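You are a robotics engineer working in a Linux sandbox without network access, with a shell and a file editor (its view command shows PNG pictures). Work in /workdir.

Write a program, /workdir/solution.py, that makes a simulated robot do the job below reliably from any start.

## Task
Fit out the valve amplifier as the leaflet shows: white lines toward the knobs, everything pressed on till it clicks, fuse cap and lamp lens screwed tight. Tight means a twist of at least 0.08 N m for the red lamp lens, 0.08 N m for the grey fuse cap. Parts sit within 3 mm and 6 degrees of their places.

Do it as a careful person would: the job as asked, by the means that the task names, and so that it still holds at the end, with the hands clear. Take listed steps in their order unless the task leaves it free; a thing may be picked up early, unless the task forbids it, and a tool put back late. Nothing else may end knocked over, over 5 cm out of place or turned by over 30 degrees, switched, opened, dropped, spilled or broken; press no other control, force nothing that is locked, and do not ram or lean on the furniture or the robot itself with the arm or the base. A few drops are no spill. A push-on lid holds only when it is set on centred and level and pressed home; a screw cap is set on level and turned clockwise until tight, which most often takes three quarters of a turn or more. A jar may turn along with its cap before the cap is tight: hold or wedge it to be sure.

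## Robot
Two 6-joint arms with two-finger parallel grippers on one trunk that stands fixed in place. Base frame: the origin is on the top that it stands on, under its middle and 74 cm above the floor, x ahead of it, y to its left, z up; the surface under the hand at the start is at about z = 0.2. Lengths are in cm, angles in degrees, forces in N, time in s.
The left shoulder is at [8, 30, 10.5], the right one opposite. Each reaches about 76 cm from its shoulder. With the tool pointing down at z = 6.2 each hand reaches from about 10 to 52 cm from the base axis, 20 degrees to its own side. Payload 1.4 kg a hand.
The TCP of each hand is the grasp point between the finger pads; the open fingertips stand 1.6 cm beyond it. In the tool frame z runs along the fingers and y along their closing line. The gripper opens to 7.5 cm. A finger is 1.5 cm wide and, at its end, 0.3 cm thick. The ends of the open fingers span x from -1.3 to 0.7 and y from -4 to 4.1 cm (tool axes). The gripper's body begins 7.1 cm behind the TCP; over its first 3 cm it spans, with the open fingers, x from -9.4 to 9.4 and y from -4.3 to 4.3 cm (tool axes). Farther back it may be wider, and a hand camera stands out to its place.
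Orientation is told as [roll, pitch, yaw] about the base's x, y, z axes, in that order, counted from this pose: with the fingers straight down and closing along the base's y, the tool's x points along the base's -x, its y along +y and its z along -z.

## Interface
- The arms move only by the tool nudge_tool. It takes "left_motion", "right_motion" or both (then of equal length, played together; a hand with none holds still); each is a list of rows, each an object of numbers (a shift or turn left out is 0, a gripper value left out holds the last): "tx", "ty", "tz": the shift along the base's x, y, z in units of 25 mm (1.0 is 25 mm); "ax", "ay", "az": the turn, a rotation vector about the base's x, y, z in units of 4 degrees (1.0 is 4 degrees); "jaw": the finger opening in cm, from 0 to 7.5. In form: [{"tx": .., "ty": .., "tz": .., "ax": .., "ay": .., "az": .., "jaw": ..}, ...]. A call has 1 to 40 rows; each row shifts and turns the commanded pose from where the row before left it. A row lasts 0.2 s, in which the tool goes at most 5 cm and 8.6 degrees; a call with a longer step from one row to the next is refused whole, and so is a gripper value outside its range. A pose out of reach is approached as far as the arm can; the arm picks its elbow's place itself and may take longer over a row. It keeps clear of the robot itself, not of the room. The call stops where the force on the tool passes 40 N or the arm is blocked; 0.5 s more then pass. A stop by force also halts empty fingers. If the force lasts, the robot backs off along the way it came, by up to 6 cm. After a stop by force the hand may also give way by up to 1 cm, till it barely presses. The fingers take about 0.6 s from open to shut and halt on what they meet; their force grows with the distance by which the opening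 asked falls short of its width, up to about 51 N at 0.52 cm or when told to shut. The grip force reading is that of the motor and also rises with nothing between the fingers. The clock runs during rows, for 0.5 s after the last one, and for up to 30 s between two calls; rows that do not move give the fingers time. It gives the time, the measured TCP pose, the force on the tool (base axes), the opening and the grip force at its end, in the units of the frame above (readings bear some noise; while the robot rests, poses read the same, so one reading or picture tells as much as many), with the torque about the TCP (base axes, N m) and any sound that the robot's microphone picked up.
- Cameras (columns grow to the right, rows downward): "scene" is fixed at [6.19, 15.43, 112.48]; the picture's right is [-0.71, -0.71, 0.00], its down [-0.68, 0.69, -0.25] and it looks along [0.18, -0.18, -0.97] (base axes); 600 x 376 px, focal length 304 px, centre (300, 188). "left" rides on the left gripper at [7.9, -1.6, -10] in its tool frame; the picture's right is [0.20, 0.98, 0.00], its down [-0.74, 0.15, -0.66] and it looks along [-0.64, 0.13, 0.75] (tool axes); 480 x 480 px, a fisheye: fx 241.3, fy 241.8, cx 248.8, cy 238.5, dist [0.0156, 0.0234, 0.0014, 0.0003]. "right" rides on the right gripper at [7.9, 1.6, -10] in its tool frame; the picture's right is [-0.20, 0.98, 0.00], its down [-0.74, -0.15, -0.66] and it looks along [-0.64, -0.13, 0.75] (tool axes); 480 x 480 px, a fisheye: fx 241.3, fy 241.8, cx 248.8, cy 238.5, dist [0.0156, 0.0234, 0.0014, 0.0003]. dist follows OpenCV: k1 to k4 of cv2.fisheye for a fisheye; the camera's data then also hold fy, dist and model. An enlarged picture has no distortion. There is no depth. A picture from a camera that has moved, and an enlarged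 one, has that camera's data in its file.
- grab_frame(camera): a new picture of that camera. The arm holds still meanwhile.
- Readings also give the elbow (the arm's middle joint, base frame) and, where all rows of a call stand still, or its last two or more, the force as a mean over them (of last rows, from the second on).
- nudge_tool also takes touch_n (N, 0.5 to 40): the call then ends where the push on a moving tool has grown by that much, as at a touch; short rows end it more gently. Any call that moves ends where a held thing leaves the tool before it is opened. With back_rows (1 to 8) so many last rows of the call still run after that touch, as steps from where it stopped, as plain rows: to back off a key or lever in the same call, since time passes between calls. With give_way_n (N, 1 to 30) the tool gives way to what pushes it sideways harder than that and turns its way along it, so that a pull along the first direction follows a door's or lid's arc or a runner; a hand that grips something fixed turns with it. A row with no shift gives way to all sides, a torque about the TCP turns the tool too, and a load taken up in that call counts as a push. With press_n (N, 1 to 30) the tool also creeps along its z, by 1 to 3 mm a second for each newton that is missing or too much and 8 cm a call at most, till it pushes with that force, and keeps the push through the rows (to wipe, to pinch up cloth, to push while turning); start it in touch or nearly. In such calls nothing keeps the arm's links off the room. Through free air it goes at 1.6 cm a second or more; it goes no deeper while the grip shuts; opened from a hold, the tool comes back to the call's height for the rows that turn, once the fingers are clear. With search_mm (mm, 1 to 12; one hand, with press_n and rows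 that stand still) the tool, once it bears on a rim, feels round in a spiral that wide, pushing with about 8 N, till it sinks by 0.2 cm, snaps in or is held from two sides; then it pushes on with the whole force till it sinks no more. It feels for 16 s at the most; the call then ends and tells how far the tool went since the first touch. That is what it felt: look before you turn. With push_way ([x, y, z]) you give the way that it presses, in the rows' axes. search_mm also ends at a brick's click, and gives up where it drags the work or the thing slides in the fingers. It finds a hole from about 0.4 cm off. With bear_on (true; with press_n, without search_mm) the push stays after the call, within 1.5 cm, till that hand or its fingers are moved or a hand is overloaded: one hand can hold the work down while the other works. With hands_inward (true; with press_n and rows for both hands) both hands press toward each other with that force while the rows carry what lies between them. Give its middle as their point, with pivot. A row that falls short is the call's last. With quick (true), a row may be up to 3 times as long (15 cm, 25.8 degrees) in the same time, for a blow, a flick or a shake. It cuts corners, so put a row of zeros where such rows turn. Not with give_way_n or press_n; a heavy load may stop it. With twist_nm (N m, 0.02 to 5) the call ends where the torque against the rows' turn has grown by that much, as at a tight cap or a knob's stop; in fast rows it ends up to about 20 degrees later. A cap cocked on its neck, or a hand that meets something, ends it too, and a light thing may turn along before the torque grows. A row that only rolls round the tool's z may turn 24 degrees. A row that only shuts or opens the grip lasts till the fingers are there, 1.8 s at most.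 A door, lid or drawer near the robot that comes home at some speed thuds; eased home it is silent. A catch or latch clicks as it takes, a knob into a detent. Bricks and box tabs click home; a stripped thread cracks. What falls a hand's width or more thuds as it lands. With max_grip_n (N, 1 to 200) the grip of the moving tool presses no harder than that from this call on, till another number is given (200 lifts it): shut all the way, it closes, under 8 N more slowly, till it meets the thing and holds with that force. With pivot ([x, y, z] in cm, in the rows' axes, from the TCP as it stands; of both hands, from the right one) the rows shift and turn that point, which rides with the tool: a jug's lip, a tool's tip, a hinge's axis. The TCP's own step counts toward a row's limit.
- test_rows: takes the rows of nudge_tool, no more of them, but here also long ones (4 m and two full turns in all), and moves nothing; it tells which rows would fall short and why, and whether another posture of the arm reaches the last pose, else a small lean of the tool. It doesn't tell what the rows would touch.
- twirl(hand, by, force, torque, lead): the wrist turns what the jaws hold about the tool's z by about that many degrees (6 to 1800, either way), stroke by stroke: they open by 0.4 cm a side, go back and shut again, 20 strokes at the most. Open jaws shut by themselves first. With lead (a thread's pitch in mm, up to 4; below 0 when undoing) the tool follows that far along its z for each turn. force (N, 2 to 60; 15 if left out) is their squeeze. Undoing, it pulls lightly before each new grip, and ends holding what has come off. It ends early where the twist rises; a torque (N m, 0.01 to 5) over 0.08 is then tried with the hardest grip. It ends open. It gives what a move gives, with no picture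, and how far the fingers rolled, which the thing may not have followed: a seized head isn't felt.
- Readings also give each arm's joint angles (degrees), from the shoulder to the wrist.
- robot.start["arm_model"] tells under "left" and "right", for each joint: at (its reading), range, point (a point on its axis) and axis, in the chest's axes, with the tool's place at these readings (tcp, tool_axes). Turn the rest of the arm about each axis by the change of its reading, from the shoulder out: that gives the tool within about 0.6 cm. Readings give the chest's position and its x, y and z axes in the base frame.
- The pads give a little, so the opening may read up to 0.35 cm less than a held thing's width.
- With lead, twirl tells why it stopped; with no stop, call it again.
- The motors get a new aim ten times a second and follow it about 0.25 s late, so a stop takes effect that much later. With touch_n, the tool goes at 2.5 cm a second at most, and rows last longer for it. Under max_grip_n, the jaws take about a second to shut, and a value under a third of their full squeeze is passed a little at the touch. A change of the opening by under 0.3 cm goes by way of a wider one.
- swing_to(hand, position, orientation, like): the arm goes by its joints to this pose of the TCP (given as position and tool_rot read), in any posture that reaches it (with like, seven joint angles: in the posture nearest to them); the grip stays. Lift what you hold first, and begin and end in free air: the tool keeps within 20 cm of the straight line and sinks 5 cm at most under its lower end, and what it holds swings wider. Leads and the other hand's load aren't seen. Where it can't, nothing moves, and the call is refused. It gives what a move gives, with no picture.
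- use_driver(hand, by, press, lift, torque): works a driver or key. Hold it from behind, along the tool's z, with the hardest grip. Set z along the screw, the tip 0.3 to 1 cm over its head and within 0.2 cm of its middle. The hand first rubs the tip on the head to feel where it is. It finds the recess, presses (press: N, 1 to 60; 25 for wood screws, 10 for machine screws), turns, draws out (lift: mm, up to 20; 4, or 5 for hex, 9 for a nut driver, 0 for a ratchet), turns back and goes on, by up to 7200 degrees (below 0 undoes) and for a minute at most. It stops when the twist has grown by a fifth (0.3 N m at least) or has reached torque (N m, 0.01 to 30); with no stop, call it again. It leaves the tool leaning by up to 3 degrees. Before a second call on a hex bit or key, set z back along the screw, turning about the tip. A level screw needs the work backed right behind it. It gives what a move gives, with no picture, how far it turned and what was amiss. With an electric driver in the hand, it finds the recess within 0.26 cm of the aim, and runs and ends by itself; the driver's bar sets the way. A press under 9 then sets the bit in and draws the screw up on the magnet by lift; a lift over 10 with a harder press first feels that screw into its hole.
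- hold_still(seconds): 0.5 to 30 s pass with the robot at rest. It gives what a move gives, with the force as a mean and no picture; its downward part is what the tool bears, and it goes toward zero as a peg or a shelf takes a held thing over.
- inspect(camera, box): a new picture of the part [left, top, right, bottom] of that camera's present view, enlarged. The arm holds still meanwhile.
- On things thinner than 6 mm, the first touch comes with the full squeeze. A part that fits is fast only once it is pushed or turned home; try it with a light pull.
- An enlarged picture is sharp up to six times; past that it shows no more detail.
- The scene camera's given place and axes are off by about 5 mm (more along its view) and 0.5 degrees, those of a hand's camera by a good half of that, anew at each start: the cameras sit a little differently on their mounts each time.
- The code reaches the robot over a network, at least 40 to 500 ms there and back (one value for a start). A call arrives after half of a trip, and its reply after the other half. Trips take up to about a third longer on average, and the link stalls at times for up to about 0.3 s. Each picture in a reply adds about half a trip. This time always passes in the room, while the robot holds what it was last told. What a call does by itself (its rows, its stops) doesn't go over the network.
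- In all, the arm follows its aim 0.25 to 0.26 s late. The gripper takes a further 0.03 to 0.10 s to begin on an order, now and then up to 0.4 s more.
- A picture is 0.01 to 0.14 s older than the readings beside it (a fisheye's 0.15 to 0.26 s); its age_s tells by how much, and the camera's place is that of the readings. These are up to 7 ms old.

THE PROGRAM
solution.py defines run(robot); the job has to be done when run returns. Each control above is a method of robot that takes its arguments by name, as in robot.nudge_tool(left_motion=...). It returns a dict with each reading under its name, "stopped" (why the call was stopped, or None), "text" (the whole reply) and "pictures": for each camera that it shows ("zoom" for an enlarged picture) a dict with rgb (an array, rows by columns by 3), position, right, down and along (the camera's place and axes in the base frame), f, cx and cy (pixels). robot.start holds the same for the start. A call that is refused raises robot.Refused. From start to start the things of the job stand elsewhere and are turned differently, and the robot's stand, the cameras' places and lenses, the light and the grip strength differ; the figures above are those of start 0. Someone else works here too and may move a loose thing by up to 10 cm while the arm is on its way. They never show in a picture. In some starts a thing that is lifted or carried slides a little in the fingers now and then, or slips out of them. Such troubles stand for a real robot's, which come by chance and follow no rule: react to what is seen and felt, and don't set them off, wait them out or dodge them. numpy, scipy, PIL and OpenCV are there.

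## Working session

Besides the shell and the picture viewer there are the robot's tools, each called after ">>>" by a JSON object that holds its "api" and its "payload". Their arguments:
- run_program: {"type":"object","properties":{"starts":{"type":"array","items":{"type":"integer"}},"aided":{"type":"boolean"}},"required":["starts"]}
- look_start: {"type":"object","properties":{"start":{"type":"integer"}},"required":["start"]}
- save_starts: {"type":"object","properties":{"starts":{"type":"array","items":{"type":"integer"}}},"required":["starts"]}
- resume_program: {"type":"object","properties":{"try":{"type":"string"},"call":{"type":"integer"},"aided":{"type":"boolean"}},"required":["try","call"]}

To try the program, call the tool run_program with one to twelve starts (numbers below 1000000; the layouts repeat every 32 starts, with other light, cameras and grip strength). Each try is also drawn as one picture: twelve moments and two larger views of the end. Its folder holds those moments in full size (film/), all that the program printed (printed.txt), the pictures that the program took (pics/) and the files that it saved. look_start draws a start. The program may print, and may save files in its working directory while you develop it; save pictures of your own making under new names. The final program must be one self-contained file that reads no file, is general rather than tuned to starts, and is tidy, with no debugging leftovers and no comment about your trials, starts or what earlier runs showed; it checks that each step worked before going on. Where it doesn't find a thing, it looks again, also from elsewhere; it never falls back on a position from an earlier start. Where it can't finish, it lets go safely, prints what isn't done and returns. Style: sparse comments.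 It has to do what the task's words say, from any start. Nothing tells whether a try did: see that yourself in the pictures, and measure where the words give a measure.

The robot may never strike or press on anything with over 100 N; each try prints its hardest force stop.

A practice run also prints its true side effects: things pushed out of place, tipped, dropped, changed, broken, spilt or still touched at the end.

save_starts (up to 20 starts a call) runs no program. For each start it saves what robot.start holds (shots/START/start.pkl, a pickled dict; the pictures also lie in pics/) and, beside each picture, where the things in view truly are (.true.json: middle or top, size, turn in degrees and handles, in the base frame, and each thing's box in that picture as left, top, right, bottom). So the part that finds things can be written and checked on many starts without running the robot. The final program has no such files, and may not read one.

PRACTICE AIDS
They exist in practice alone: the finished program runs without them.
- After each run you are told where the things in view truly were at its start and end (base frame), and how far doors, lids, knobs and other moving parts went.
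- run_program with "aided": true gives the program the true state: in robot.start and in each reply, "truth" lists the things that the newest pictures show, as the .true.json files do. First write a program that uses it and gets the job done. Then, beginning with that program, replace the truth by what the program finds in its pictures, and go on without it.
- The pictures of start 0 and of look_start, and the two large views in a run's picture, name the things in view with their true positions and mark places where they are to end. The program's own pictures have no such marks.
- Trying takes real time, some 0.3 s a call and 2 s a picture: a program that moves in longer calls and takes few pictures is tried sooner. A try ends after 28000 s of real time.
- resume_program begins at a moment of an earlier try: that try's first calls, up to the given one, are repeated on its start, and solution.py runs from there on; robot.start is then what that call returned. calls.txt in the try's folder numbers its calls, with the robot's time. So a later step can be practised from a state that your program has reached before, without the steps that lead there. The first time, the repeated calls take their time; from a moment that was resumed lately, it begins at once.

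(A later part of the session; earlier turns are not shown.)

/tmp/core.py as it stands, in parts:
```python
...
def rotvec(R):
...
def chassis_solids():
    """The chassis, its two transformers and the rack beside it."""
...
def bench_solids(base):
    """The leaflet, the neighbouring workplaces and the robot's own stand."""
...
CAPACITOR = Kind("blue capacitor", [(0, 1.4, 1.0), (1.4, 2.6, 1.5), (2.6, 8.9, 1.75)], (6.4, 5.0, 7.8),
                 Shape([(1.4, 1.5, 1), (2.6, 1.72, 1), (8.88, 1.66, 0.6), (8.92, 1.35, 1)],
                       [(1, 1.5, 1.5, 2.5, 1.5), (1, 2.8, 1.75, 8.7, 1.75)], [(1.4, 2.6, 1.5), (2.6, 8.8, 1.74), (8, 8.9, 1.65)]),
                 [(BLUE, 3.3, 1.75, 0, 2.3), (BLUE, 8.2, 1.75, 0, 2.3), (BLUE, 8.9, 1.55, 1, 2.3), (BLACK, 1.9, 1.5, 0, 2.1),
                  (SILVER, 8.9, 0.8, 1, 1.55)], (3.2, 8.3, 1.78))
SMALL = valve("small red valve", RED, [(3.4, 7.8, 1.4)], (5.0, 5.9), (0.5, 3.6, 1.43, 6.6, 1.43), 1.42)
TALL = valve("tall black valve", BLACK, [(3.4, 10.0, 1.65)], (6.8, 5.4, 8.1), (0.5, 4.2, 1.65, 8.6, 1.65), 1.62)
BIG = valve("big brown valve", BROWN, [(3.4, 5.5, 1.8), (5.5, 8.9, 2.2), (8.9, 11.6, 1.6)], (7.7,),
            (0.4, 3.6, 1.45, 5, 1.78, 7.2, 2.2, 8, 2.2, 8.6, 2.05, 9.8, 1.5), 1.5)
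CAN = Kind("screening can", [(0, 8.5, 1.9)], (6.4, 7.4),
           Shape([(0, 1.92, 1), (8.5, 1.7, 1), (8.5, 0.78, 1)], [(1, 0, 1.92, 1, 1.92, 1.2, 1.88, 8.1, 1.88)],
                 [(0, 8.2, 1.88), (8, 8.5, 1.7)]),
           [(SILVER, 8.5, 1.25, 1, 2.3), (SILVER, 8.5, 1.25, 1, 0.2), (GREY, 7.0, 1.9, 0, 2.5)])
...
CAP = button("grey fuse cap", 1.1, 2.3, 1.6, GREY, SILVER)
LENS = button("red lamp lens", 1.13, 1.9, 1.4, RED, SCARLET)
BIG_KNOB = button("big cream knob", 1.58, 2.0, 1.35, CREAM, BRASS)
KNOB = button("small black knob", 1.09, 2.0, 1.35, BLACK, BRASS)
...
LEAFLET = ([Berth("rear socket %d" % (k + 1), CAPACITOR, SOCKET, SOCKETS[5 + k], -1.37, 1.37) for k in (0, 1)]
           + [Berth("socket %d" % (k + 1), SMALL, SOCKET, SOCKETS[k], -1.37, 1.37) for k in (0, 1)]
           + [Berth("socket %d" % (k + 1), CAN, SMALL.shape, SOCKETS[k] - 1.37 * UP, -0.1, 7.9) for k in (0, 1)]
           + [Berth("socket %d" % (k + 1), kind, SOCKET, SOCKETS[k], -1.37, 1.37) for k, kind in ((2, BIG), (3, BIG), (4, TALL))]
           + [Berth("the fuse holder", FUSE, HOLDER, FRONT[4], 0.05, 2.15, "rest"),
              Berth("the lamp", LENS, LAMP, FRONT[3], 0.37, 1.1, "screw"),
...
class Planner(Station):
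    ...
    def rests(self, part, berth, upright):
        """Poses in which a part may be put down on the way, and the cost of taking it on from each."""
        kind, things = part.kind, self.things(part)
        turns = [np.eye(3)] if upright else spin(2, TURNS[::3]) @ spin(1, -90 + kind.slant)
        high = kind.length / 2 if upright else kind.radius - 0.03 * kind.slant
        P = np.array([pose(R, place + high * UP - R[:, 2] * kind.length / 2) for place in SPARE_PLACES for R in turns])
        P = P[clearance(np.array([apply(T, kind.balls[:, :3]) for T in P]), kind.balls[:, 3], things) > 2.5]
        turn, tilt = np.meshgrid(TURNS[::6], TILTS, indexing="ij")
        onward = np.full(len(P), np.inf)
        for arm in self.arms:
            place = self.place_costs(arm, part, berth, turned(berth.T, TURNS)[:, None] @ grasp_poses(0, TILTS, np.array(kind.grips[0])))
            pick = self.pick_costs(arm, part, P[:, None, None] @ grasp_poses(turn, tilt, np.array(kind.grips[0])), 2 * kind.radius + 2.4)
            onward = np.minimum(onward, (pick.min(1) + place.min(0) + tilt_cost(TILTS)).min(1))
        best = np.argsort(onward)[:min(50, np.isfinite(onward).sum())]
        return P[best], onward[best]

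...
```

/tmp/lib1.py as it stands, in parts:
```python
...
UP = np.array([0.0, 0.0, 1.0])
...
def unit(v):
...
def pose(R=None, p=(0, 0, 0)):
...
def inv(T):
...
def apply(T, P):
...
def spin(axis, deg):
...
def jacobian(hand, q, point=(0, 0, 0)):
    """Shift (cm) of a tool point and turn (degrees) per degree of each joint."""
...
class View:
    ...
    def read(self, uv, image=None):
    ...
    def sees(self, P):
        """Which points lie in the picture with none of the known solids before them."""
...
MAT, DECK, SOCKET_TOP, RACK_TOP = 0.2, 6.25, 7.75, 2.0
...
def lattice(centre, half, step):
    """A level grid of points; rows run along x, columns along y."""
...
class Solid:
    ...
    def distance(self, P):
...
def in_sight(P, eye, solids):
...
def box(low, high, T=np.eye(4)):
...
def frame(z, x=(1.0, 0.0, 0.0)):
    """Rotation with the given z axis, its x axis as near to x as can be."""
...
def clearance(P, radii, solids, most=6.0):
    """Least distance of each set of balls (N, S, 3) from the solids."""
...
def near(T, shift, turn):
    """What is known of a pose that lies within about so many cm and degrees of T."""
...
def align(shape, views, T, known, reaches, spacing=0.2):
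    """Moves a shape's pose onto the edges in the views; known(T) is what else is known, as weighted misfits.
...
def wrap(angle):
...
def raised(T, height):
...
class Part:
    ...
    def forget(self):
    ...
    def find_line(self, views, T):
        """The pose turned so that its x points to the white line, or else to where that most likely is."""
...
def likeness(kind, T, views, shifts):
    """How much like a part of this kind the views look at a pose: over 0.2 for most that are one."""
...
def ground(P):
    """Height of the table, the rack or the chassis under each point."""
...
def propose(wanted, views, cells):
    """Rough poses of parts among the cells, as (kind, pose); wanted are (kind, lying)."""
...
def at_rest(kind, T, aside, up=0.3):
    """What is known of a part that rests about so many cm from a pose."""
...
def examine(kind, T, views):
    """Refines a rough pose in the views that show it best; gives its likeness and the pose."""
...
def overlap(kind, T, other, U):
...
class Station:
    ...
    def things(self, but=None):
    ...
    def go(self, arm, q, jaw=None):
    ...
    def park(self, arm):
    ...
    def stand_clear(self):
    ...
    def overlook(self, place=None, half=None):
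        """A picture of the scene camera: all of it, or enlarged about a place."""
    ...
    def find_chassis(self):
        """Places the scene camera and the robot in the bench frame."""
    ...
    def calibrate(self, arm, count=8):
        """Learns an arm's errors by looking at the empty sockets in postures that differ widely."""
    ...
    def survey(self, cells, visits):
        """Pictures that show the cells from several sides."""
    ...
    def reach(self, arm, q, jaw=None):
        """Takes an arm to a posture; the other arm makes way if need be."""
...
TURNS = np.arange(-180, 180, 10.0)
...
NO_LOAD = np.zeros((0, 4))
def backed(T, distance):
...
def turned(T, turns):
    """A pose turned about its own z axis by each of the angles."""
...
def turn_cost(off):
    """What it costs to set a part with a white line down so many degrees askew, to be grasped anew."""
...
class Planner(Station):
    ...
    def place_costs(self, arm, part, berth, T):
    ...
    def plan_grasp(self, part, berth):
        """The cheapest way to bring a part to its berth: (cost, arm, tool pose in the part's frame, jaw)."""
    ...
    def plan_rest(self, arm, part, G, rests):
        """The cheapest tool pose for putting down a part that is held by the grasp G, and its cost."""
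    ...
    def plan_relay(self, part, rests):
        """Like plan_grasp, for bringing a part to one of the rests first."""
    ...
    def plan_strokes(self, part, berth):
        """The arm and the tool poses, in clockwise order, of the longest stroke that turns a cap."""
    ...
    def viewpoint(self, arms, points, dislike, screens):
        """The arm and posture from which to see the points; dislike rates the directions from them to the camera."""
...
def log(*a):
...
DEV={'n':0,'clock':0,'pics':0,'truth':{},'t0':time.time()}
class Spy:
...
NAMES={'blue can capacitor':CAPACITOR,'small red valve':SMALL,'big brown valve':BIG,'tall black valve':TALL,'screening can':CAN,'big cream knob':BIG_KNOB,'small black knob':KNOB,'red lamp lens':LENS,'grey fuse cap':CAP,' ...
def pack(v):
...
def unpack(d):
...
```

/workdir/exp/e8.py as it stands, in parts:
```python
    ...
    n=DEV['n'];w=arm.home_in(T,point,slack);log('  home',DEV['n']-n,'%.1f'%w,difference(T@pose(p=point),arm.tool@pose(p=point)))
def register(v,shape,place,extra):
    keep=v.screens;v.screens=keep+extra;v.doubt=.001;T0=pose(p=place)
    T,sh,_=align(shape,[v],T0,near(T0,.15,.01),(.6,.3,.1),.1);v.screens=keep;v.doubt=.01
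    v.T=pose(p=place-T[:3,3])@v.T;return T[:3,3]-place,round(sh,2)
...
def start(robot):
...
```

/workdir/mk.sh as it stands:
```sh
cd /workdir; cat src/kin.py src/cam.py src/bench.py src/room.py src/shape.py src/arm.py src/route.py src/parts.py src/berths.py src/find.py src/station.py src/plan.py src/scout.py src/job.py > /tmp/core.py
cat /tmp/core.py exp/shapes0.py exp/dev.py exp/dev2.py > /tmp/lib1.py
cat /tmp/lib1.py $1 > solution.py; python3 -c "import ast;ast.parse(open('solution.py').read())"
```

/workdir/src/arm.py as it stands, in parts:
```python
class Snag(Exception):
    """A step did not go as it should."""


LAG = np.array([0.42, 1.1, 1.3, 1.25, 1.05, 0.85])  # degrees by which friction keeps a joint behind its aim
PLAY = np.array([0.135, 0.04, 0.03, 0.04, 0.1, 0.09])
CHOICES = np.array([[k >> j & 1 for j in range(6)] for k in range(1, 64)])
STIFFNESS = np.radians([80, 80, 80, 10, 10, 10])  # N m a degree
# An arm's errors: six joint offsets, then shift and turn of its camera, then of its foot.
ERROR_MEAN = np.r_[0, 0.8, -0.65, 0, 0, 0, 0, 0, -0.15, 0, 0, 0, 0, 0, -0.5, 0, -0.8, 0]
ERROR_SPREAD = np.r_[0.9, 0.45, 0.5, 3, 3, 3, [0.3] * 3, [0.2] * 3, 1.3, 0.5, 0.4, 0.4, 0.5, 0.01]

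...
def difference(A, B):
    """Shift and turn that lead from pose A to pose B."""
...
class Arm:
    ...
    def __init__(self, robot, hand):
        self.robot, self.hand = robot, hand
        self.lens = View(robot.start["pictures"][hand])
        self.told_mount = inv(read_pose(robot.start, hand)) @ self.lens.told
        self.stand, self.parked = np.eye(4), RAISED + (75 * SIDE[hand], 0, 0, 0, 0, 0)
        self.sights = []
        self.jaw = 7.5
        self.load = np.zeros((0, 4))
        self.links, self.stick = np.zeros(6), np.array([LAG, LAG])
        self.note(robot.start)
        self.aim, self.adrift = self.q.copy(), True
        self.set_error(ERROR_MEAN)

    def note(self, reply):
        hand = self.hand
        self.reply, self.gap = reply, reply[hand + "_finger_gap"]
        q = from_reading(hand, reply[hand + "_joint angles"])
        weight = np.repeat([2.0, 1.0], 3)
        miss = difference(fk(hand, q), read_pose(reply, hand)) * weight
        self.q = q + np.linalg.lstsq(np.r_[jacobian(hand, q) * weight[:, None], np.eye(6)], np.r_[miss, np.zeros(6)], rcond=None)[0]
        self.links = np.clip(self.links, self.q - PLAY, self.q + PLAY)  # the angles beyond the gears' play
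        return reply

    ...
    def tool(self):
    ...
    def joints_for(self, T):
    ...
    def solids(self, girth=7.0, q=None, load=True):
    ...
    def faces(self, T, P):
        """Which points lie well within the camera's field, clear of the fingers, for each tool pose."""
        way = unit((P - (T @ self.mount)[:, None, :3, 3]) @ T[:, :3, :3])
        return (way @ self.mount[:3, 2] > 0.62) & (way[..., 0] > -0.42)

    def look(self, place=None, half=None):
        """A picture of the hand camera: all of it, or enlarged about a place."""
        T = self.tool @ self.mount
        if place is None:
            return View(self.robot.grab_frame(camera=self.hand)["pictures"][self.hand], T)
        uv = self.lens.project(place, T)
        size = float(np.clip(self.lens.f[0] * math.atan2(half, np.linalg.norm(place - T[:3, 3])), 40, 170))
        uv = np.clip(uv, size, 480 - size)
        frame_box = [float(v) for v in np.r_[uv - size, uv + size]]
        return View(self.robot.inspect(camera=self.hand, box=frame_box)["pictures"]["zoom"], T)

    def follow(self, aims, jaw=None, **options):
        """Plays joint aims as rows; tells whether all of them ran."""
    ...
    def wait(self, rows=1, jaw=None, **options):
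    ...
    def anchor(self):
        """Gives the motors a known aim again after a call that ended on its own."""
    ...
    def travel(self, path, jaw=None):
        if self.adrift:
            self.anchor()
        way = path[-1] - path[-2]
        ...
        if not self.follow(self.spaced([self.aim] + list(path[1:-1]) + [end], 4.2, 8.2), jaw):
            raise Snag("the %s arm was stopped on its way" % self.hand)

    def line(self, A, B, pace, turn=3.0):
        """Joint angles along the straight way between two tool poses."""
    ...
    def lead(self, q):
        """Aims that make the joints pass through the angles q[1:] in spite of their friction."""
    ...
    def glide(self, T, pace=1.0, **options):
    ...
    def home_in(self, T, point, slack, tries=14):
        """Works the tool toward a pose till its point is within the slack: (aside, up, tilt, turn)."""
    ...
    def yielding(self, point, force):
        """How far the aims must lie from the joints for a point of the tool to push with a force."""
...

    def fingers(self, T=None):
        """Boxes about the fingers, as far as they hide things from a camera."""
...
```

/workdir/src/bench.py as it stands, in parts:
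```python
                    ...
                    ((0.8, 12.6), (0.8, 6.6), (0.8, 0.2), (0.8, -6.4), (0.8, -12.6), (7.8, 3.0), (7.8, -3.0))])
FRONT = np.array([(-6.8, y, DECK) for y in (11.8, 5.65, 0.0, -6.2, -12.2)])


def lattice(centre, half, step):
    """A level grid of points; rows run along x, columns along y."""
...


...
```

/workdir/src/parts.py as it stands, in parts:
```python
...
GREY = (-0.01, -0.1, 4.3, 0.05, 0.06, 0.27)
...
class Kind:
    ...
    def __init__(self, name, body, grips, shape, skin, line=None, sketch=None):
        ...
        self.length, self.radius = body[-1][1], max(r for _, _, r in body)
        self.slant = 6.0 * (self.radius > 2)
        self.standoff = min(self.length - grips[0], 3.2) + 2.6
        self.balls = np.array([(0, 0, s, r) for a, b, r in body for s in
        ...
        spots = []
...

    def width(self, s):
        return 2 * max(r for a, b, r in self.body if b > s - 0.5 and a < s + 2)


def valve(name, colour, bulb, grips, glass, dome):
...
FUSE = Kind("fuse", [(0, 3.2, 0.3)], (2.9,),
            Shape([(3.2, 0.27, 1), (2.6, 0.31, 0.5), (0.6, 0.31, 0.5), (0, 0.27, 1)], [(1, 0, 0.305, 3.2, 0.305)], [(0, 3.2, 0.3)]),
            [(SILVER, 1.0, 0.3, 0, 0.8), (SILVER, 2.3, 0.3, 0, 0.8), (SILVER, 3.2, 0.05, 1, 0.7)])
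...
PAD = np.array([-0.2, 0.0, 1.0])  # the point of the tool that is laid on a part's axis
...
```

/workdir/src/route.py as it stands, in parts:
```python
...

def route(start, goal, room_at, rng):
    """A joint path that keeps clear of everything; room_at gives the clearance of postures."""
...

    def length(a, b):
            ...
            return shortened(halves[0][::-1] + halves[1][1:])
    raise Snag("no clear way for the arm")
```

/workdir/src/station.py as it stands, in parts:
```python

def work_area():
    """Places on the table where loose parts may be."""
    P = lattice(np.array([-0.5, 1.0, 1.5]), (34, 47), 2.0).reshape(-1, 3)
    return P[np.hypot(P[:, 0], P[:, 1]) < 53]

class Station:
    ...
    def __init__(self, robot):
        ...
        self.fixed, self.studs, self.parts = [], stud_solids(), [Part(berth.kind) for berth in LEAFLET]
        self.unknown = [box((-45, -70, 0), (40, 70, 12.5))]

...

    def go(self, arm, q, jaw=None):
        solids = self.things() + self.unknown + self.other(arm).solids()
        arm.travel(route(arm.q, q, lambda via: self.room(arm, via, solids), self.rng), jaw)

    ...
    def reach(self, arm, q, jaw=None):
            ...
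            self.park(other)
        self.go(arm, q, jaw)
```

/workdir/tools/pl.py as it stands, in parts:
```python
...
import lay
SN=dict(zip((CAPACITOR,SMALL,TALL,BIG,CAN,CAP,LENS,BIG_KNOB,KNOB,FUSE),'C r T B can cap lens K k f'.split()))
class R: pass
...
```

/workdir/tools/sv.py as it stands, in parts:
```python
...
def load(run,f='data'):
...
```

```bash
cd /workdir && cat > src/scout.py <<'E'


def settled(view, shift):
    """The view with its camera so moved that things no longer appear shifted."""
    view = copy.copy(view)
    view.T = pose(p=-shift) @ view.T
    return view


class Scout(Planner):
    """Finds the loose parts and keeps track of them."""

    def close_up(self, part, T, arms, views, screens=()):
        """An enlarged picture of a part from a side that the views lack, or None."""
        kind, axis = part.kind, T[:3, 2]
        middle = apply(T, kind.length / 2 * UP)
        points = apply(T, np.outer((0.3, 0.6), kind.length * UP))
        sides = spin(2, np.flatnonzero(part.unseen)[::6])[:, :, 0] @ T[:3, :3].T

        def dislike(way):
            cost = 3 * np.abs(way[:, 2] - (0.6 if axis[2] > 0.9 else 0.85))
            for view in views:
                cost += 6 * np.maximum(way @ unit(view.eye - middle) - 0.75, 0)
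            if len(sides) and axis[2] > 0.9:
                cost -= 5 * (unit(way * (1, 1, 0)) @ sides.T > 0.6).mean(1)
            return cost
        screens = self.things(part) + list(screens)
        arm, q = self.viewpoint(arms, points, dislike, [s for s in screens if s.distance(points).min() > 0])
        if arm is None:
            return None
        self.reach(arm, q)
        arm.wait()
        view = self.look(arm, middle, 0.55 * kind.length + 2)
        view.screens = view.screens + screens[len(self.fixed):]
        return view

    def identify(self, views, cells, fallen):
        """Gives poses to the missing parts that the views show among the cells."""
        def missing(kind):
            return [part for part in self.parts if part.kind is kind and part.T is None]

        def free(kind, T):
            return not any(overlap(kind, T, part.kind, part.T) for part in self.parts if part.T is not None)
        kinds = dict.fromkeys(part.kind for part in self.parts if part.T is None)
        wanted = [(kind, lying) for kind in kinds for lying in (False, True) if fallen or kind is not FUSE and (kind.line or not lying)]
        rough = propose(wanted, views, cells) + [(FUSE, FUSE_HOLE)] * (FUSE in kinds)
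        found = [(kind, *examine(kind, T, views)) for kind, T in rough if free(kind, T)]
        looks = dict.fromkeys(kinds, 4)
        for kind, score, T in sorted(found, key=lambda each: each[0].doubt - each[1]):
            if not (missing(kind) and free(kind, T) and looks[kind]):
                continue
            part = missing(kind)[0]
            if score - kind.doubt < 0.33:
                looks[kind] -= 1
                view = score > 0.03 and self.close_up(part, T, self.arms, [])
                if not view:
                    continue
                score, T = examine(kind, T, views + [view])
                score = min(score + 0.05, examine(kind, T, [view])[0])
            if score - kind.doubt > 0.18:
                part.T = T

    def search(self, place=None, fallen=True):
        """Looks for the missing parts: about a place first, then all over the bench."""
        cells = work_area()
        cells = cells[apply(inv(self.arms[0].stand), cells)[:, 0] > 1]
        cells = cells[(clearance(cells[:, None], np.zeros(1), self.fixed) > -0.5) & (fallen | (cells[:, 2] < DECK))]
        for radius, visits in ((16, 3), (200, 9))[place is None:]:
            if any(part.T is None for part in self.parts):
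                area = cells if place is None else cells[np.linalg.norm((cells - place)[:, :2], axis=1) < radius]
                for arm in self.arms:
                    self.park(arm)
                self.unknown = [BLANKET]
                try:
                    self.identify(self.survey(area, visits), area, fallen)
                finally:
                    self.unknown = []

    def study(self, part):
        """Takes fresh pictures of a part for its exact pose and its white line."""
        kind, place = part.kind, part.middle
        for arm in self.arms:
            if not (part.berth or in_sight(place[None], self.scene.eye, arm.solids()).all()):
                self.park(arm)
        views = [self.overlook(place, 0.55 * kind.length + 2)]
        views = [view for view in views if view.sees(apply(part.T, kind.balls[:, :3] + kind.radius * part.T[2, :3])).mean() > 0.7]
        enough = views and part.upright and not kind.line and kind is not FUSE
        for _ in range(4):
            view = None if enough else self.close_up(part, part.T, self.arms, views)
            views += [view] if view else []
            T, _, shifts = align(kind.shape, views, part.T, at_rest(kind, part.T, 0.4, 0.15), (1.0, 0.4, 0.15), 0.15)
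            if views and likeness(kind, T, views, shifts) < 0.1:
                raise Gone(part)
            part.T, lined = part.find_line([settled(*each) for each in zip(views, shifts)], T)
            if lined or not part.upright or not view or part.unseen.sum() < 70:
                break
E
cat > src/job.py <<'E'


class Hold:
    """A part in a hand, and its pose in the tool frame."""

    def __init__(self, arm, part, T):
        self.arm, self.part, self.width = arm, part, arm.gap
        self.update(T)

    def update(self, T):
        self.held = inv(self.arm.tool) @ T
        balls = self.part.kind.balls
        self.arm.load = np.c_[apply(self.held, balls[:, :3]), balls[:, 3]]

    @property
    def T(self):
        return self.arm.tool @ self.held

    def tool_for(self, T):
        return T @ inv(self.held)

    def line_up(self, T, slack):
        return self.arm.home_in(self.tool_for(T), self.held[:3, 3], slack)

    def measure(self, views):
        """Finds how the part sits in the fingers; tells whether its white line showed."""
        kind, guess = self.part.kind, self.T
        pad = pose(p=apply(inv(self.held), PAD))
        fits = []
        for shift, turn, reaches in ((0.3, 3, (0.8, 0.3, 0.1)), (0.8, 10, (2.0, 0.8, 0.3, 0.1))):
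            known = near(guess @ pad, shift, turn)
            fits.append(align(kind.shape, views, guess, lambda T: known(T @ pad), reaches, 0.1))
            if fits[-1][1] > 0.44:
                break
        T, _, shifts = max(fits, key=lambda fit: fit[1])
        T, lined = self.part.find_line([settled(*each) for each in zip(views, shifts)], T)
        self.update(T)
        return lined


class Job(Scout):
    """Fits the parts one after another."""

    hold = None

    def grip(self, arm, part, T, width):
        """Shuts the fingers on a part that is at the pose T."""
        arm.wait(4, 0, max_grip_n=200)
        if not 0.7 * width[0] - 0.1 < arm.gap < width[1] + 0.25:
            return None
        centre = apply(inv(arm.tool) @ T, apply(inv(T) @ arm.tool, PAD)[2] * UP)
        return Hold(arm, part, pose(p=-centre[1] * arm.tool[:3, 1]) @ T)

    def pick(self, part, arm, G, jaw):
        kind = part.kind
        self.reach(arm, arm.joints_for(backed(part.T @ G, kind.standoff))[0], jaw)
        arm.wait()
        view = self.look(arm, part.middle, 0.45 * kind.length + 2)
        view.doubt = 0.5
        T, _, shifts = align(kind.shape, [view], part.T, at_rest(kind, part.T, 0.05, 0.05, 0.5), (1.5, 0.6, 0.2), 0.15)
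        if likeness(kind, T, [view], shifts) < 0.08:
            raise Gone(part)
        T = pose(p=shifts[0]) @ T
        spare = jaw / 2 - kind.radius
        arm.home_in(backed(T @ G, kind.standoff), PAD, (0.4 * spare, 0.6, 3, 3), 6)
        self.way_out = arm, arm.tool
        arm.glide(T @ G, min(0.8, spare))
        arm.home_in(T @ G, PAD, (0.12, 0.15, 2, 2.5), 8)
        self.hold = self.grip(arm, part, T, (2 * min(kind.radius, 1.4), 2 * kind.radius))
        if not self.hold:
            arm.wait(3, jaw)
            raise Gone(part)
        part.T, part.berth, self.way_out = None, None, None
        self.lift(3.0)

    def lift(self, height):
        arm = self.hold.arm
        goal = raised(arm.tool, height)
        for pull in (0, 10, 16, 20):
            q = arm.line(arm.tool, goal, 0.6)
            if not arm.follow(arm.lead(q) + arm.yielding(PAD, pull * UP)):
                arm.anchor()
            if arm.tool[2, 3] > goal[2, 3] - min(1.2, height / 2) or arm.gap < self.hold.width / 2:
                return
        raise Snag("the %s does not come up" % self.hold.part.kind.name)

    def let_go(self, jaw):
        hold, arm = self.hold, self.hold.arm
        arm.relax()
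        hold.part.T = hold.T
        arm.wait(3, jaw)
        arm.load, self.hold = NO_LOAD, None
        self.way_out = arm, backed(arm.tool, hold.part.kind.standoff - 0.5)
        self.withdraw()

    def withdraw(self):
        """Takes the open fingers off a part, if they are about one."""
        if self.way_out:
            (arm, T), self.way_out = self.way_out, None
            if arm.adrift:
                arm.anchor()
            arm.glide(T, 0.8)

    def put_down(self, rests):
        hold, arm, kind = self.hold, self.hold.arm, self.hold.part.kind
        for _ in range(2):
            cost, T = self.plan_rest(arm, hold.part, inv(hold.held), rests)
            if cost == np.inf:
                raise Snag("no place to put the %s down" % kind.name)
            self.reach(arm, arm.joints_for(raised(T, 3.0))[0])
            arm.wait()
            before = hold.held
            hold.measure([self.look(arm, apply(hold.T, kind.length / 2 * UP), 0.45 * kind.length + 2)])
            if before[:3, 2] @ hold.held[:3, 2] > 0.998:
                break
        arm.home_in(raised(T, 3.0), PAD, (0.6, 1.0, 1.2, 4), 8)
        arm.glide(raised(T, -0.5), 0.35)
        self.let_go(2 * kind.radius + 1.6)

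    def aimed_views(self, berth, views):
        """Adds to the views of the held part one of the other hand, and sets each right by the berth's mark."""
        hold, arm = self.hold, self.hold.arm
        kind, other, T = hold.part.kind, self.other(arm), hold.T
        stem = berth.place + np.arange(0.3, 8)[:, None] * UP
        screens = [s for s in self.things() if s.distance(stem).min() > 0.2]
        tip = berth.T[:3, 3] + berth.entry * UP
        if not views:
            views.append(self.look(arm, apply(T, (0.35 * min(kind.length, 8) - 0.5) * UP), 0.3 * min(kind.length, 8) + 2.2))
        sides = spin(2, np.flatnonzero(hold.part.unseen)[::6])[:, :, 0] @ T[:3, :3].T

        def dislike(way):
            level = unit(way * (1, 1, 0))
            cost = 3 * np.abs(way[:, 2] - 0.5) + 5 * (level @ unit((views[-1].eye - tip) * (1, 1, 0))) ** 2
            if len(sides):
                cost -= 5 * len(views) * (level @ sides.T > 0.6).mean(1)
            elif kind.line and unit((views[0].eye - tip) * (1, 1, 0)) @ T[:3, 0] < 0.55:
                cost += 3 * (level @ T[:3, 0] < 0.55)
            return cost
        watcher, q = self.viewpoint([other], np.array([tip, tip + min(kind.length, 3) * UP]), dislike, screens)
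        if watcher:
            self.go(other, q)
            other.wait()
            views.append(self.look(other, apply(T, 0.3 * kind.length * UP), 0.35 * kind.length + 2.5))
        for view in views:
            if view.doubt > 0.25:
                own = view.screens + screens
                view.screens, view.doubt, mark = own + hold.part.solids(T), 0.001, pose(p=berth.place)
                seen, share, _ = align(berth.mark, [view], mark, near(mark, 0.15, 0.01), (0.6, 0.3, 0.1), 0.1)
                view.screens, view.doubt = own, 0.2
                if share > 0.4:
                    view.T, view.doubt = pose(p=berth.place - seen[:3, 3]) @ view.T, 0.02
        return views

    def plan_seat(self, berth):
        """The pose in which to set the held part into its berth, and whether that is its final one."""
        hold, kind = self.hold, self.hold.part.kind
        seats = turned(berth.T, TURNS)
        T = hold.tool_for(seats)
        cost = self.place_costs(hold.arm, hold.part, berth, T) + 2 * turn_cost(TURNS * bool(kind.line))
        cost += np.abs(wrap(TURNS - math.degrees(math.atan2(-hold.T[1, 0], -hold.T[0, 0])))) / 300
        if cost.min() == np.inf:
            raise Snag("the %s is held so that it can't be fitted" % kind.name)
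        return seats[cost.argmin()], not kind.line or TURNS[cost.argmin()] == 0

    def offer(self, berth):
        """Brings the held part just over its berth, by sight; gives what plan_seat gives."""
        hold, arm = self.hold, self.hold.arm
        seat, final = self.plan_seat(berth)
        for _ in range(7):
            miss = difference(hold.T, raised(seat, berth.entry + 0.7))
            if np.linalg.norm(miss[:3]) > 2 or np.linalg.norm(miss[3:]) > 12:
                if np.linalg.norm(miss[:3]) < 2:
                    self.lift(1.0)
                self.reach(arm, arm.joints_for(hold.tool_for(raised(seat, berth.entry + 1.5)))[0])
            hold.line_up(raised(seat, berth.entry + 0.7), (0.2, 0.2, 2, 2))
            views, before = [], hold.T
            while not hold.measure(self.aimed_views(berth, views)) and hold.part.unseen.sum() > 60 and len(views) == 2:
                pass
            change = difference(before, hold.T)
            if np.linalg.norm(change[:3]) < 0.5 and np.linalg.norm(change[3:]) < 6:
                return seat, final
            seat, final = self.plan_seat(berth)
        raise Snag("the %s does not come into line" % hold.part.kind.name)

    def press(self, berth, seat, final):
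        """Sets the held part in and presses it home; tells whether it went."""
        hold, arm = self.hold, self.hold.arm
        foot, clicks = hold.held[:3, 3], arm.clicks

        def height():
            return hold.T[2, 3] - seat[2, 3]
        hold.line_up(raised(seat, berth.entry + 0.45), (0.05, 0.2, 1.5, 1.3) if berth.entry < 4 else (0.1, 0.25, 1.5, 5))
        arm.dip(foot, height() - berth.entry + (0.4 if berth.entry < 4 else 1.0))
        if berth.entry > 4:
            arm.glide(hold.tool_for(raised(seat, 1.0)), 0.5)
        for force in (2, 3, 4, 6, 8, 10, 12, 14) if final and berth.hold == "click" else (2, 3, 4, 4, 4):
            if not arm.push(hold.tool_for(raised(seat, max(height() - 0.3, -0.5))), foot, -force * UP):
                raise Snag("the %s arm was stopped" % arm.hand)
            if arm.clicks > clicks:
                return True
            if force >= 6 and height() > berth.entry - 0.45:
                return False
        return not (final and berth.hold == "click") and height() < (0.4 if final else 0.95)

    def insert(self, berth):
        hold, arm, part = self.hold, self.hold.arm, self.hold.part
        for _ in range(4):
            seat, final = self.offer(berth)
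            if self.press(berth, seat, final):
                break
            arm.relax()
            self.lift(seat[2, 3] + berth.entry + 1.2 - hold.T[2, 3])
        else:
            raise Snag("the %s does not go on" % part.kind.name)
        self.let_go(2 * part.kind.radius + 1.3)
        part.T, part.berth = seat, berth
        if final and berth.hold == "screw":
            self.screw(part, berth)
        part.fitted = self.check(arm, part, berth) and final

    def check(self, arm, part, berth):
        """Whether the pictures show a part in its berth, with its white line toward the knobs."""
        kind = part.kind
        arm.wait()
        views = [self.look(each, part.middle, 0.45 * kind.length + 1.5) for each in self.arms
                 if each is arm or each.faces(each.tool[None], part.middle[None]).all()]
        T, share, shifts = align(kind.shape, views, part.T, near(part.T, (0.02, 0.02, 0.3), 0.5), (0.8, 0.3, 0.1), 0.1)
        if share < 0.25 and likeness(kind, T, views, shifts) < 0.05:
            raise Gone(part)
        part.T, _ = part.find_line([settled(*each) for each in zip(views, shifts)], T)
        return not kind.line or not part.unseen.any() and abs(difference(berth.T, part.T)[5]) < 4.5

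    def screw(self, part, berth):
        """Turns a cap on, stroke by stroke, till it stops the wrist at once twice running."""
        arm, poses = self.plan_strokes(part, berth)
        jaw, turn, stops = 2 * part.kind.radius + 1.6, 0, 0
        self.park(self.other(arm))
        self.reach(arm, arm.joints_for(raised(poses[0], 2.0))[0], jaw)
        for _ in range(30):
            T = raised(poses, -0.3 * min(turn / 720, 1))
            q = arm.joints_for(T)[0]
            self.way_out = arm, raised(T[0], 3.0)
            arm.glide(T[0], 0.4)
            arm.home_in(T[0], PAD, (0.12, 0.15, 2, 3), 8)
            arm.wait(4, 0, max_grip_n=200)
            if abs(arm.gap - 2 * part.kind.radius) > 0.35:
                arm.wait(3, jaw)
                raise Gone(part)
            ran = arm.sweep(q, 2.0, twist_nm=0.18 if stops else 0.12)
            at = int(np.abs(q - arm.q).sum(1).argmin())
            turn, stops = turn + 5 * at, 0 if ran else stops + 1 if at <= 3 else 1
            self.way_out = arm, raised(T[at], 3.0)
            arm.wait(2, jaw)
            if stops >= 3 and turn > 360 or stops >= 5:
                return self.withdraw()
            if arm.adrift:
                arm.anchor()
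            arm.sweep(np.r_[[arm.q], arm.joints_for(raised(T[at::-1], 0.7))[0]], 0.0)
        raise Snag("the %s does not get tight" % part.kind.name)

    def fetch(self, berth):
        """Takes a part for the berth in hand, or first brings it to a better place."""
        spare = [part for part in self.parts if part.kind is berth.kind and not part.fitted]
        if all(part.T is None for part in spare):
            self.search()
        spare = [part for part in spare if part.berth] or [part for part in spare if part.T is not None]
        if not spare:
            raise Snag("no %s is to be seen" % berth.kind.name)
        part = min(spare, key=lambda each: self.plan(each, berth)[0][0]) if len(spare) > 1 else spare[0]
        if not part.berth or part.unseen.any():
            self.study(part)
        (cost, *grasp), rests = self.plan(part, berth)
        if cost == np.inf:
            raise Snag("neither hand can get at the " + part.kind.name)
        self.pick(part, *grasp)
        if rests:
            self.put_down(rests)

    def plan(self, part, berth):
        direct = self.plan_grasp(part, berth)
        if direct[0] > 12 and not part.berth:
            rests = self.rests(part, berth, part.upright)
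            relay = self.plan_relay(part, rests)
            if relay[0] + 2 < direct[0]:
                return relay, rests
        return direct, None

    def recover(self, snag):
        """Gets back to a known state after a step that went wrong."""
        place = None
        if isinstance(snag, Gone):
            place = snag.part.middle
            snag.part.forget()
        if self.hold:
            arm = self.hold.arm
            arm.wait(3)
            if arm.gap < self.hold.width / 2:
                place = self.hold.T[:3, 3]
                self.hold.part.forget()
                arm.load, self.hold = NO_LOAD, None
        self.withdraw()
        if place is not None:
            self.search(place, not isinstance(snag, Gone))

    def fit(self, berth):
        snag = Snag("it does not come right")
        for _ in range(12):
            try:
                if not self.hold:
                    self.fetch(berth)
                if self.hold:
                    self.insert(berth)
            except Snag as trouble:
                snag = trouble
                self.recover(snag)
            if any(part.fitted and part.berth is berth for part in self.parts):
                return
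        raise snag

    def prepare(self):
        self.stand_clear()
        self.find_chassis()
        for arm in self.arms[::-1]:
            self.calibrate(arm)
            self.park(arm)
        self.search(fallen=False)
E
python3 - <<'E'
def sub(p,*pairs):
    s=open(p).read()
    for a,b in zip(pairs[::2],pairs[1::2]):
        assert s.count(a)==1,(p,a,s.count(a));s=s.replace(a,b)
    open(p,'w').write(s)
open('/workdir/tools/sub.py','w').write('''def sub(p,*pairs):
    p='/workdir/'+(p if '/' in p else 'src/'+p+'.py');s=open(p).read()
    for a,b in zip(pairs[::2],pairs[1::2]):
        assert s.count(a)==1,(p,a,s.count(a));s=s.replace(a,b)
    open(p,'w').write(s)
''')
import sys;sys.path[:0]=['/workdir/tools']
from sub import sub
sub('arm','''    """A step did not go as it should."""
''','''    """A step did not go as it should."""


class Gone(Snag):
    """A part is not where it was."""

    def __init__(self, part):
        super().__init__("the %s is not where it was" % part.kind.name)
        self.part = part
''',"        self.jaw = 7.5\n","        self.jaw, self.clicks = 7.5, 0\n",
'''        self.reply, self.gap = reply, reply[hand + "_finger_gap"]
''','''        self.reply, self.gap = reply, reply[hand + "_finger_gap"]
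        self.clicks += any(line.startswith("heard") and "snap" in line for line in reply.get("text", "").splitlines())
''',
'''    def fingers(self, T=None):''','''    def push(self, T, point, force):
        aim = self.joints_for(T)[0] + (self.stick[1] - self.stick[0]) / 2 + self.yielding(point, force)
        return self.follow(np.linspace(self.aim, aim, 4)[1:])

    def relax(self):
        self.follow(np.linspace(self.aim, self.q + (self.stick[1] - self.stick[0]) / 2, 4)[1:])

    def dip(self, point, depth):
        """Lowers a point of the tool by the shoulder alone, so that the other joints stay where friction holds them."""
        sink = -depth / jacobian(self.hand, self.q + self.offset, point)[2, 1]
        aims = np.tile(self.aim, (int(abs(depth) / 0.12) + 2, 1))
        aims[:, 1] = self.q[1] + self.stick[1, 1] + np.linspace(0, sink, len(aims))
        self.follow(aims)

    def sweep(self, q, force, **options):
        """Passes through postures while the pads bear down with a force."""
        bias = [np.degrees(jacobian(self.hand, each, PAD)[2] * -force / 100) / STIFFNESS for each in q[1:]]
        return self.follow(np.add(self.lead(q), bias), **options)

    def fingers(self, T=None):''')
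sub('parts','''    def width(self, s):
        return 2 * max(r for a, b, r in self.body if b > s - 0.5 and a < s + 2)

''','',"        self.slant = 6.0 * (self.radius > 2)\n","        self.slant, self.doubt = 6.0 * (self.radius > 2), 0.1 * (skin[-1][0] is GREY and self.length < 3)\n")
sub('station','''    P = lattice(np.array([-0.5, 1.0, 1.5]), (34, 47), 2.0).reshape(-1, 3)
''','''    P = lattice(np.array([-0.5, 1.0, 0.0]), (34, 47), 2.0).reshape(-1, 3)
    P[:, 2] = ground(P) + 1.4
''','''def work_area():''','''BLANKET = box((-45, -70, 0), (40, 70, 12.5))  # all that parts not yet found may take up


def work_area():''','self.unknown = [box((-45, -70, 0), (40, 70, 12.5))]','self.unknown, self.way_out = [BLANKET], None',
'''    def go(self, arm, q, jaw=None):
''','''    def go(self, arm, q, jaw=None):
        arm.jaw = arm.jaw if jaw is None else jaw
''','''        self.go(arm, q, jaw)
''','''        try:
            self.go(arm, q, jaw)
        except NoWay:
            self.park(other)
            self.go(arm, q, jaw)
''')
sub('route','''def route(start''','''class NoWay(Snag):
    """No clear path was found."""


def route(start''','raise Snag("no clear','raise NoWay("no clear')
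sub('bench','''def lattice(''','''def lattice(''','''(11.8, 5.65, 0.0, -6.2, -12.2)])
''','''(11.8, 5.65, 0.0, -6.2, -12.2)])
FUSE_HOLE = pose(p=(-9.6, 23.0, MAT))  # the rack's narrow hole
''')
sub('arm','> 0.62) & (way','> 0.68) & (way',', 40, 170))',', 40, 120))')
E
grep -n "def width" -B3 -A3 src/parts.py; sed -n 30,42p src/parts.py
```

```text
        spots = []
        for colour, s, r, lean, beside in skin:
            for angle in (45, 135, 225, 315) if lean else (-35, -12, 12, 35):
                way, out = spin(2, angle)[:, 0], spin(2, angle if lean else math.copysign(90, angle))[:, 0]
                spots.append((s * UP + r * way, lean * UP + math.sqrt(1 - lean ** 2) * way, s * UP + beside * out, colour[:3], colour[3:]))
        colours = [ring[0] for ring in skin]
        patches = np.float32([[colour == each for each in dict.fromkeys(colours)] for colour in colours]).repeat(4, 0)
        self.skin, self.patches, self.sketch = np.float32(spots).swapaxes(0, 1), patches / patches.sum(0), sketch or shape


def valve(name, colour, bulb, grips, glass, dome):
    top = bulb[-1][1]
    crown = [v for a in np.radians([0, 12, 25, 40, 55, 70]) for v in (top - 1.15 * (1 - math.sin(a)), dome * math.cos(a))]
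```

```bash
cd /workdir && df -h . | tail -1 && python3 - <<'E'
import sys;sys.path[:0]=['/workdir/tools']
from sub import sub
sub('parts',"        self.slant, self.doubt = 6.0 * (self.radius > 2), 0.1 * (skin[-1][0] is GREY and self.length < 3)\n","",
'''    sketch: the edges that show from afar."""
''','''    sketch: the edges that show from afar; slant: of its axis when it lies; doubt: how easily other things pass for it."""

    slant = doubt = 0.0
''','''PAD = np''','''BIG.slant, CAP.doubt = 6.0, 0.1
PAD = np''')
sub('find','def at_rest(kind, T, aside, up=0.3):','def at_rest(kind, T, aside, up=0.3, turn=3.0):','turn = (3, 3, 1) if abs(T[2, 2]) > 0.9 else (6, 6, 8)','turn = turn * np.array((1, 1, 0.3) if abs(T[2, 2]) > 0.9 else (2, 2, 2.7))')
sub('job','''            while not hold.measure(self.aimed_views(berth, views)) and hold.part.unseen.sum() > 60 and len(views) == 2:
                pass
            change = difference(before, hold.T)
            if np.linalg.norm(change[:3]) < 0.5 and np.linalg.norm(change[3:]) < 6:
''','''            if not hold.measure(self.aimed_views(berth, views)) and (final or hold.part.unseen.sum() > 60):
                hold.measure(self.aimed_views(berth, views))
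            change = difference(before, hold.T)
            if np.linalg.norm(change[:3]) < 0.5 and np.linalg.norm(change[3:]) < 6 and not (final and hold.part.unseen.any()):
''','''        self.search(fallen=False)
''','''        self.search(fallen=False)

    def finish(self):
        """Puts down what is still in hand and takes both arms away."""
        steps = [self.withdraw, lambda: self.hold and self.set_aside()] + [lambda arm=arm: self.park(arm) for arm in self.arms * 2]
        for step in steps:
            try:
                step()
            except (Snag, self.robot.Refused) as snag:
                print("While clearing away: %s" % snag)

    def set_aside(self):
        part = self.hold.part
        berth = next(berth for berth in LEAFLET if berth.kind is part.kind and not any(each.berth is berth for each in self.parts))
        self.put_down(self.rests(part, berth, self.hold.held[2, 2] < -0.7))


def run(robot):
    job = Job(robot)
    try:
        job.prepare()
        for berth in LEAFLET:
            job.fit(berth)
    except (Snag, robot.Refused) as snag:
        print("Stopped: %s" % snag)
    job.finish()
    for berth in LEAFLET:
        if not any(part.fitted and part.berth is berth for part in job.parts):
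            print("Not done: %s on %s" % (berth.kind.name, berth.name))
''')
E
cat > exp/trace.py <<'E'

YC={0: -7.5, 1: -12.5, 2: -2.5, 3: -12.5, 4: -12.5, 5: 2.5, 6: -22.5, 7: -2.5, 8: -2.5, 9: -22.5, 10: 2.5, 11: -7.5, 12: -2.5, 13: -22.5, 14: -12.5, 15: -22.5, 16: -2.5, 17: -7.5, 18: -2.5, 19: -22.5, 20: -2.5, 21: -7.5, 22: -32.5, 23:0, 24: 2.5, 25: -2.5, 26: -12.5, 27: -22.5, 28: -7.5, 29: -2.5, 30: -12.5, 31: -12.5}
SN=dict(zip([k.name for k in (CAPACITOR,SMALL,TALL,BIG,CAN,CAP,LENS,BIG_KNOB,KNOB,FUSE)],'C r T B can cap lens K k f'.split()))
def F(v,d=2): return '['+' '.join(('%.*f'%(d,x)).replace('0.','.',abs(x)<.995) for x in np.ravel(v))+']'
def D6(d): return F(d[:3])+F(d[3:],1)
def terr(k,T):
    c=apply(T,(0,0,k.length/2));L=[t for t in DEV.get('last') or [] if t['name'] in NAMES and NAMES[t['name']].name==k.name]
    if not L: return ''
    o=np.array([35,YC[DEV['start']%32],0]);t=min(L,key=lambda t:np.linalg.norm(t['centre']-o-c))
    s=' ERR'+F(c-(t['centre']-o),1)+' tilt%d/%d'%(round(math.degrees(math.acos(min(1,T[2,2])))),t.get('tilt') or 0)
    if k.line and T[2,2]>.9: s+=' yaw%.0f'%wrap(math.degrees(math.atan2(T[1,0],T[0,0]))-t['yaw']+90)
    return s
def where(k,T): return SN[k.name]+('?' if T is None else F(apply(T,(0,0,k.length/2)),1)+('' if T[2,2]>.9 else 'L%d'%math.degrees(math.atan2(T[1,2],T[0,2]))))
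def gtxt(G): return 'turn%.0f tilt%.0f h%.1f'%(wrap(math.degrees(math.atan2(-G[0,1],G[1,1]))-180),math.degrees(math.atan2(-G[2,0],-G[2,2])),apply(G,PAD)[2])
def keep(tag,views,*a):
    if DEV.get('keep',True):
        with open('views.pkl','ab') as f: pickle.dump((DEV['n'],tag,[pack(v) for v in views],a,DEV.get('last')),f)
def hook(owner,name,before=None,after=None):
    f=owner[name] if isinstance(owner,dict) else getattr(owner,name)
    def g(*a,**kw):
        c=before(*a,**kw) if before else None
        r=f(*a,**kw)
        if after: after(r,c,*a,**kw)
        return r
    owner.__setitem__(name,g) if isinstance(owner,dict) else setattr(owner,name,g)
KINDS=(CAPACITOR,SMALL,TALL,BIG,CAN,CAP,LENS,BIG_KNOB,KNOB,FUSE)
def _align(r,c,shape,views,T,known,reaches,spacing=.2):
    who=sys._getframe(2).f_code.co_name
    if who=='examine': return
    k=next((k for k in KINDS if k.shape is shape),None)
    if who in('aimed_views','register'): log('    reg',F(r[0][:3,3]-T[:3,3]),'%.2f'%r[1],'way',F(unit(views[0].eye-T[:3,3]),1));keep('reg',views,T,r);return
    log('   ',who,len(views),D6(difference(T,r[0])),'%.2f'%r[1],'sh',*[F(s) for s in r[2]],terr(k,r[0]));keep(who,views,k.name,T,r)
def _like(r,c,k,T,views,shifts):
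    who=sys._getframe(2).f_code.co_name
    if who!='examine': log('    like %.2f'%r)
def _exam(r,c,k,T,views):
    if len(views)==1: log('    close',where(k,r[1]),'%.2f'%r[0],terr(k,r[1]));keep('close',views,k.name,T,r)
    DEV.setdefault('scores',{})[r[1].tobytes()]=r[0]
def _ident0(self,views,cells,fallen):
    keep('identify',views,cells,fallen,self.arms[0].stand,list(DEV['truth'].values()),[(p.kind.name,p.T) for p in self.parts]);return [p for p in self.parts if p.T is None]
def _ident(r,c,self,*a):
    last=DEV.get('last');DEV['last']=list(DEV['truth'].values());o=[]
    for p in c:
        e='' if p.T is None else terr(p.kind,p.T)
        o.append(where(p.kind,p.T)+('' if p.T is None else '%.2f'%DEV['scores'].get(p.T.tobytes(),0))+(e if e and max(abs(float(x)) for x in e[5:e.index(']')].split())>.6 else ''))
    DEV['last']=last;log('  FOUND',*o)
def _insert(r,c,self,berth):
    for t in DEV.get('last') or []:
        if t['name'] in NAMES and NAMES[t['name']].name==berth.kind.name:
            d=np.array(t['centre'])-[35,YC[DEV['start']%32],0]-apply(berth.T,(0,0,berth.kind.length/2))
            if np.linalg.norm(d)<2.5: log('  SEATED',SN[berth.kind.name],F(d,1),'yaw',wrap(t['yaw']+90) if berth.kind.line else '','tilt',t.get('tilt'),'fitted',c.fitted)
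def trace():
    G=globals()
    hook(G,'align',after=_align);hook(G,'likeness',after=_like);hook(G,'examine',after=_exam)
    hook(Scout,'identify',_ident0,_ident)
    hook(Station,'survey',lambda s,*a:DEV['truth'].clear(),lambda r,c,s,cells,v:log('  survey',len(cells),len(r)))
    hook(Station,'calibrate',None,lambda r,c,s,arm:log('cal',arm.hand,len(arm.sights)))
    hook(Scout,'study',lambda s,p:log(' study',where(p.kind,p.T)))
    hook(Part,'find_line',None,lambda r,c,p,v,T:p.kind.line and log('    line',r[1],'%.1f'%wrap(rotvec((inv(T)@r[0])[:3,:3])[2]),'unseen',p.unseen.sum(),terr(p.kind,r[0]).split(' ')[-1]))
    hook(Job,'plan',None,lambda r,c,s,p,b:DEV.__setitem__('plan','%.1f%s'%(r[0][0],' RELAY' if r[1] else '')))
    hook(Job,'pick',lambda s,p,arm,G,jaw:log(' pick',where(p.kind,p.T),arm.hand,gtxt(G),'jaw+%.1f'%(jaw-2*p.kind.radius),'cost',DEV['plan']))
    hook(Job,'grip',None,lambda r,c,s,arm,*a:log('  grip',arm.gap,bool(r)))
    hook(Job,'put_down',lambda s,r:s.hold.part,lambda r,c,*a:log(' put down',where(c.kind,c.T)))
    hook(Job,'plan_seat',None,lambda r,c,s,b:log('  seat %.0f'%difference(b.T,r[0])[5],r[1],gtxt(inv(s.hold.held))))
    hook(Job,'press',lambda s,*a:DEV.__setitem__('press',[]),lambda r,c,*a:log('  press',r,*DEV['press']))
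    def _push(r,c,arm,T,point,force=None):
        fr=sys._getframe(2).f_locals
        if 'height' in fr: DEV['press'].append('%s:%.2f'%('dip' if force is None else '%d'%-force[2],fr['height']()))
    hook(Arm,'push',None,_push);hook(Arm,'dip',None,_push)
    hook(Arm,'home_in',lambda *a:DEV['n'],lambda r,c,arm,T,pt,*a:r>1.9 and log('    home %d %.1f'%(DEV['n']-c,r),D6(difference(T@pose(p=pt),arm.tool@pose(p=pt))),F(arm.q,0)))
    hook(Arm,'sweep',None,lambda r,c,arm,q,f,**kw:kw and log('    stroke',r,5*int(np.abs(q-arm.q).sum(1).argmin()),'of',5*len(q)-5,kw['twist_nm'],arm.gap,'Mz',arm.reply[arm.hand+'_moment'][2]))
    hook(Job,'insert',lambda s,b:s.hold.part,_insert)
    hook(Job,'recover',lambda s,e:log(' SNAG',e,'@',*['%s:%d'%(f.name,f.lineno) for f in traceback.extract_tb(e.__traceback__) if f.name!='g']))
class Spy2(Spy):
    def __getattr__(self,k):
        f=Spy.__getattr__(self,k)
        def g(**kw):
            r=f(**kw)
            for t in (r.get('truth') or []) if r['pictures'] else []: DEV['truth'][(t['name'],)+tuple(np.round(np.array(t['centre'])))]=t
            return r
        return g
def snapshot(job,k):
    A=[{a:b for a,b in arm.__dict__.items() if a not in('robot','reply')} for arm in job.arms]
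    P=[(p.T,p.fitted,p.berth and LEAFLET.index(p.berth),p.unseen) for p in job.parts]
    pickle.dump((k,DEV['n'],A,P,pack(job.scene)),open('state%02d.pkl'%k,'wb'))
def restore(job,path):
    k,DEV['n'],A,P,sc=pickle.load(open(path,'rb'));job.scene=unpack(sc);job.unknown=[]
    for arm,d in zip(job.arms,A): arm.__dict__.update(d)
    for p,(T,f,b,u) in zip(job.parts,P): p.T,p.fitted,p.berth,p.unseen=T,f,None if b is None else LEAFLET[b],u
    job.fixed=chassis_solids()+bench_solids(job.arms[0].stand);return k
def run(robot):
    DEV['start']=int(os.getcwd().split('start')[-1].split('_')[0]);trace();spy=Spy2(robot)
    if RESUME: spy.start=dict(robot.start,pictures=pickle.load(open('/workdir/shots/0/start.pkl','rb'))['pictures'])
    job=Job(spy);first=0
    for a in job.arms: a.lens=unpack(pack(a.lens))
    try:
        if RESUME: first=restore(job,RESUME)
        else: job.prepare()
        for k,berth in enumerate(LEAFLET):
            if k<first or k not in STEPS: continue
            log('STEP',k,SN[berth.kind.name],'cpu%.0f real%.0f'%(time.process_time(),time.time()-DEV['t0']))
            lens=[a.lens for a in job.arms]
            for a in job.arms: del a.lens
            if not job.hold: snapshot(job,k)
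            for a,l in zip(job.arms,lens): a.lens=l
            try: job.fit(berth)
            except Snag as e:
                log('FAILED',k,e)
                if job.hold: job.set_aside()
            if os.path.exists('/tmp/stop'): break
    except Exception: log('CRASH',traceback.format_exc())
    job.finish();log('END',[SN[b.kind.name] for b in LEAFLET if not any(p.fitted and p.berth is b for p in job.parts)],'cpu%.0f real%.0f'%(time.process_time(),time.time()-DEV['t0']))
RESUME=None;STEPS=range(15)
E
sh mk.sh exp/trace.py; python3 -m pyflakes /tmp/core.py 2>/dev/null; rm -f /tmp/stop
```

```text
/dev/vda        252G  3.2G   79G   4% /
```

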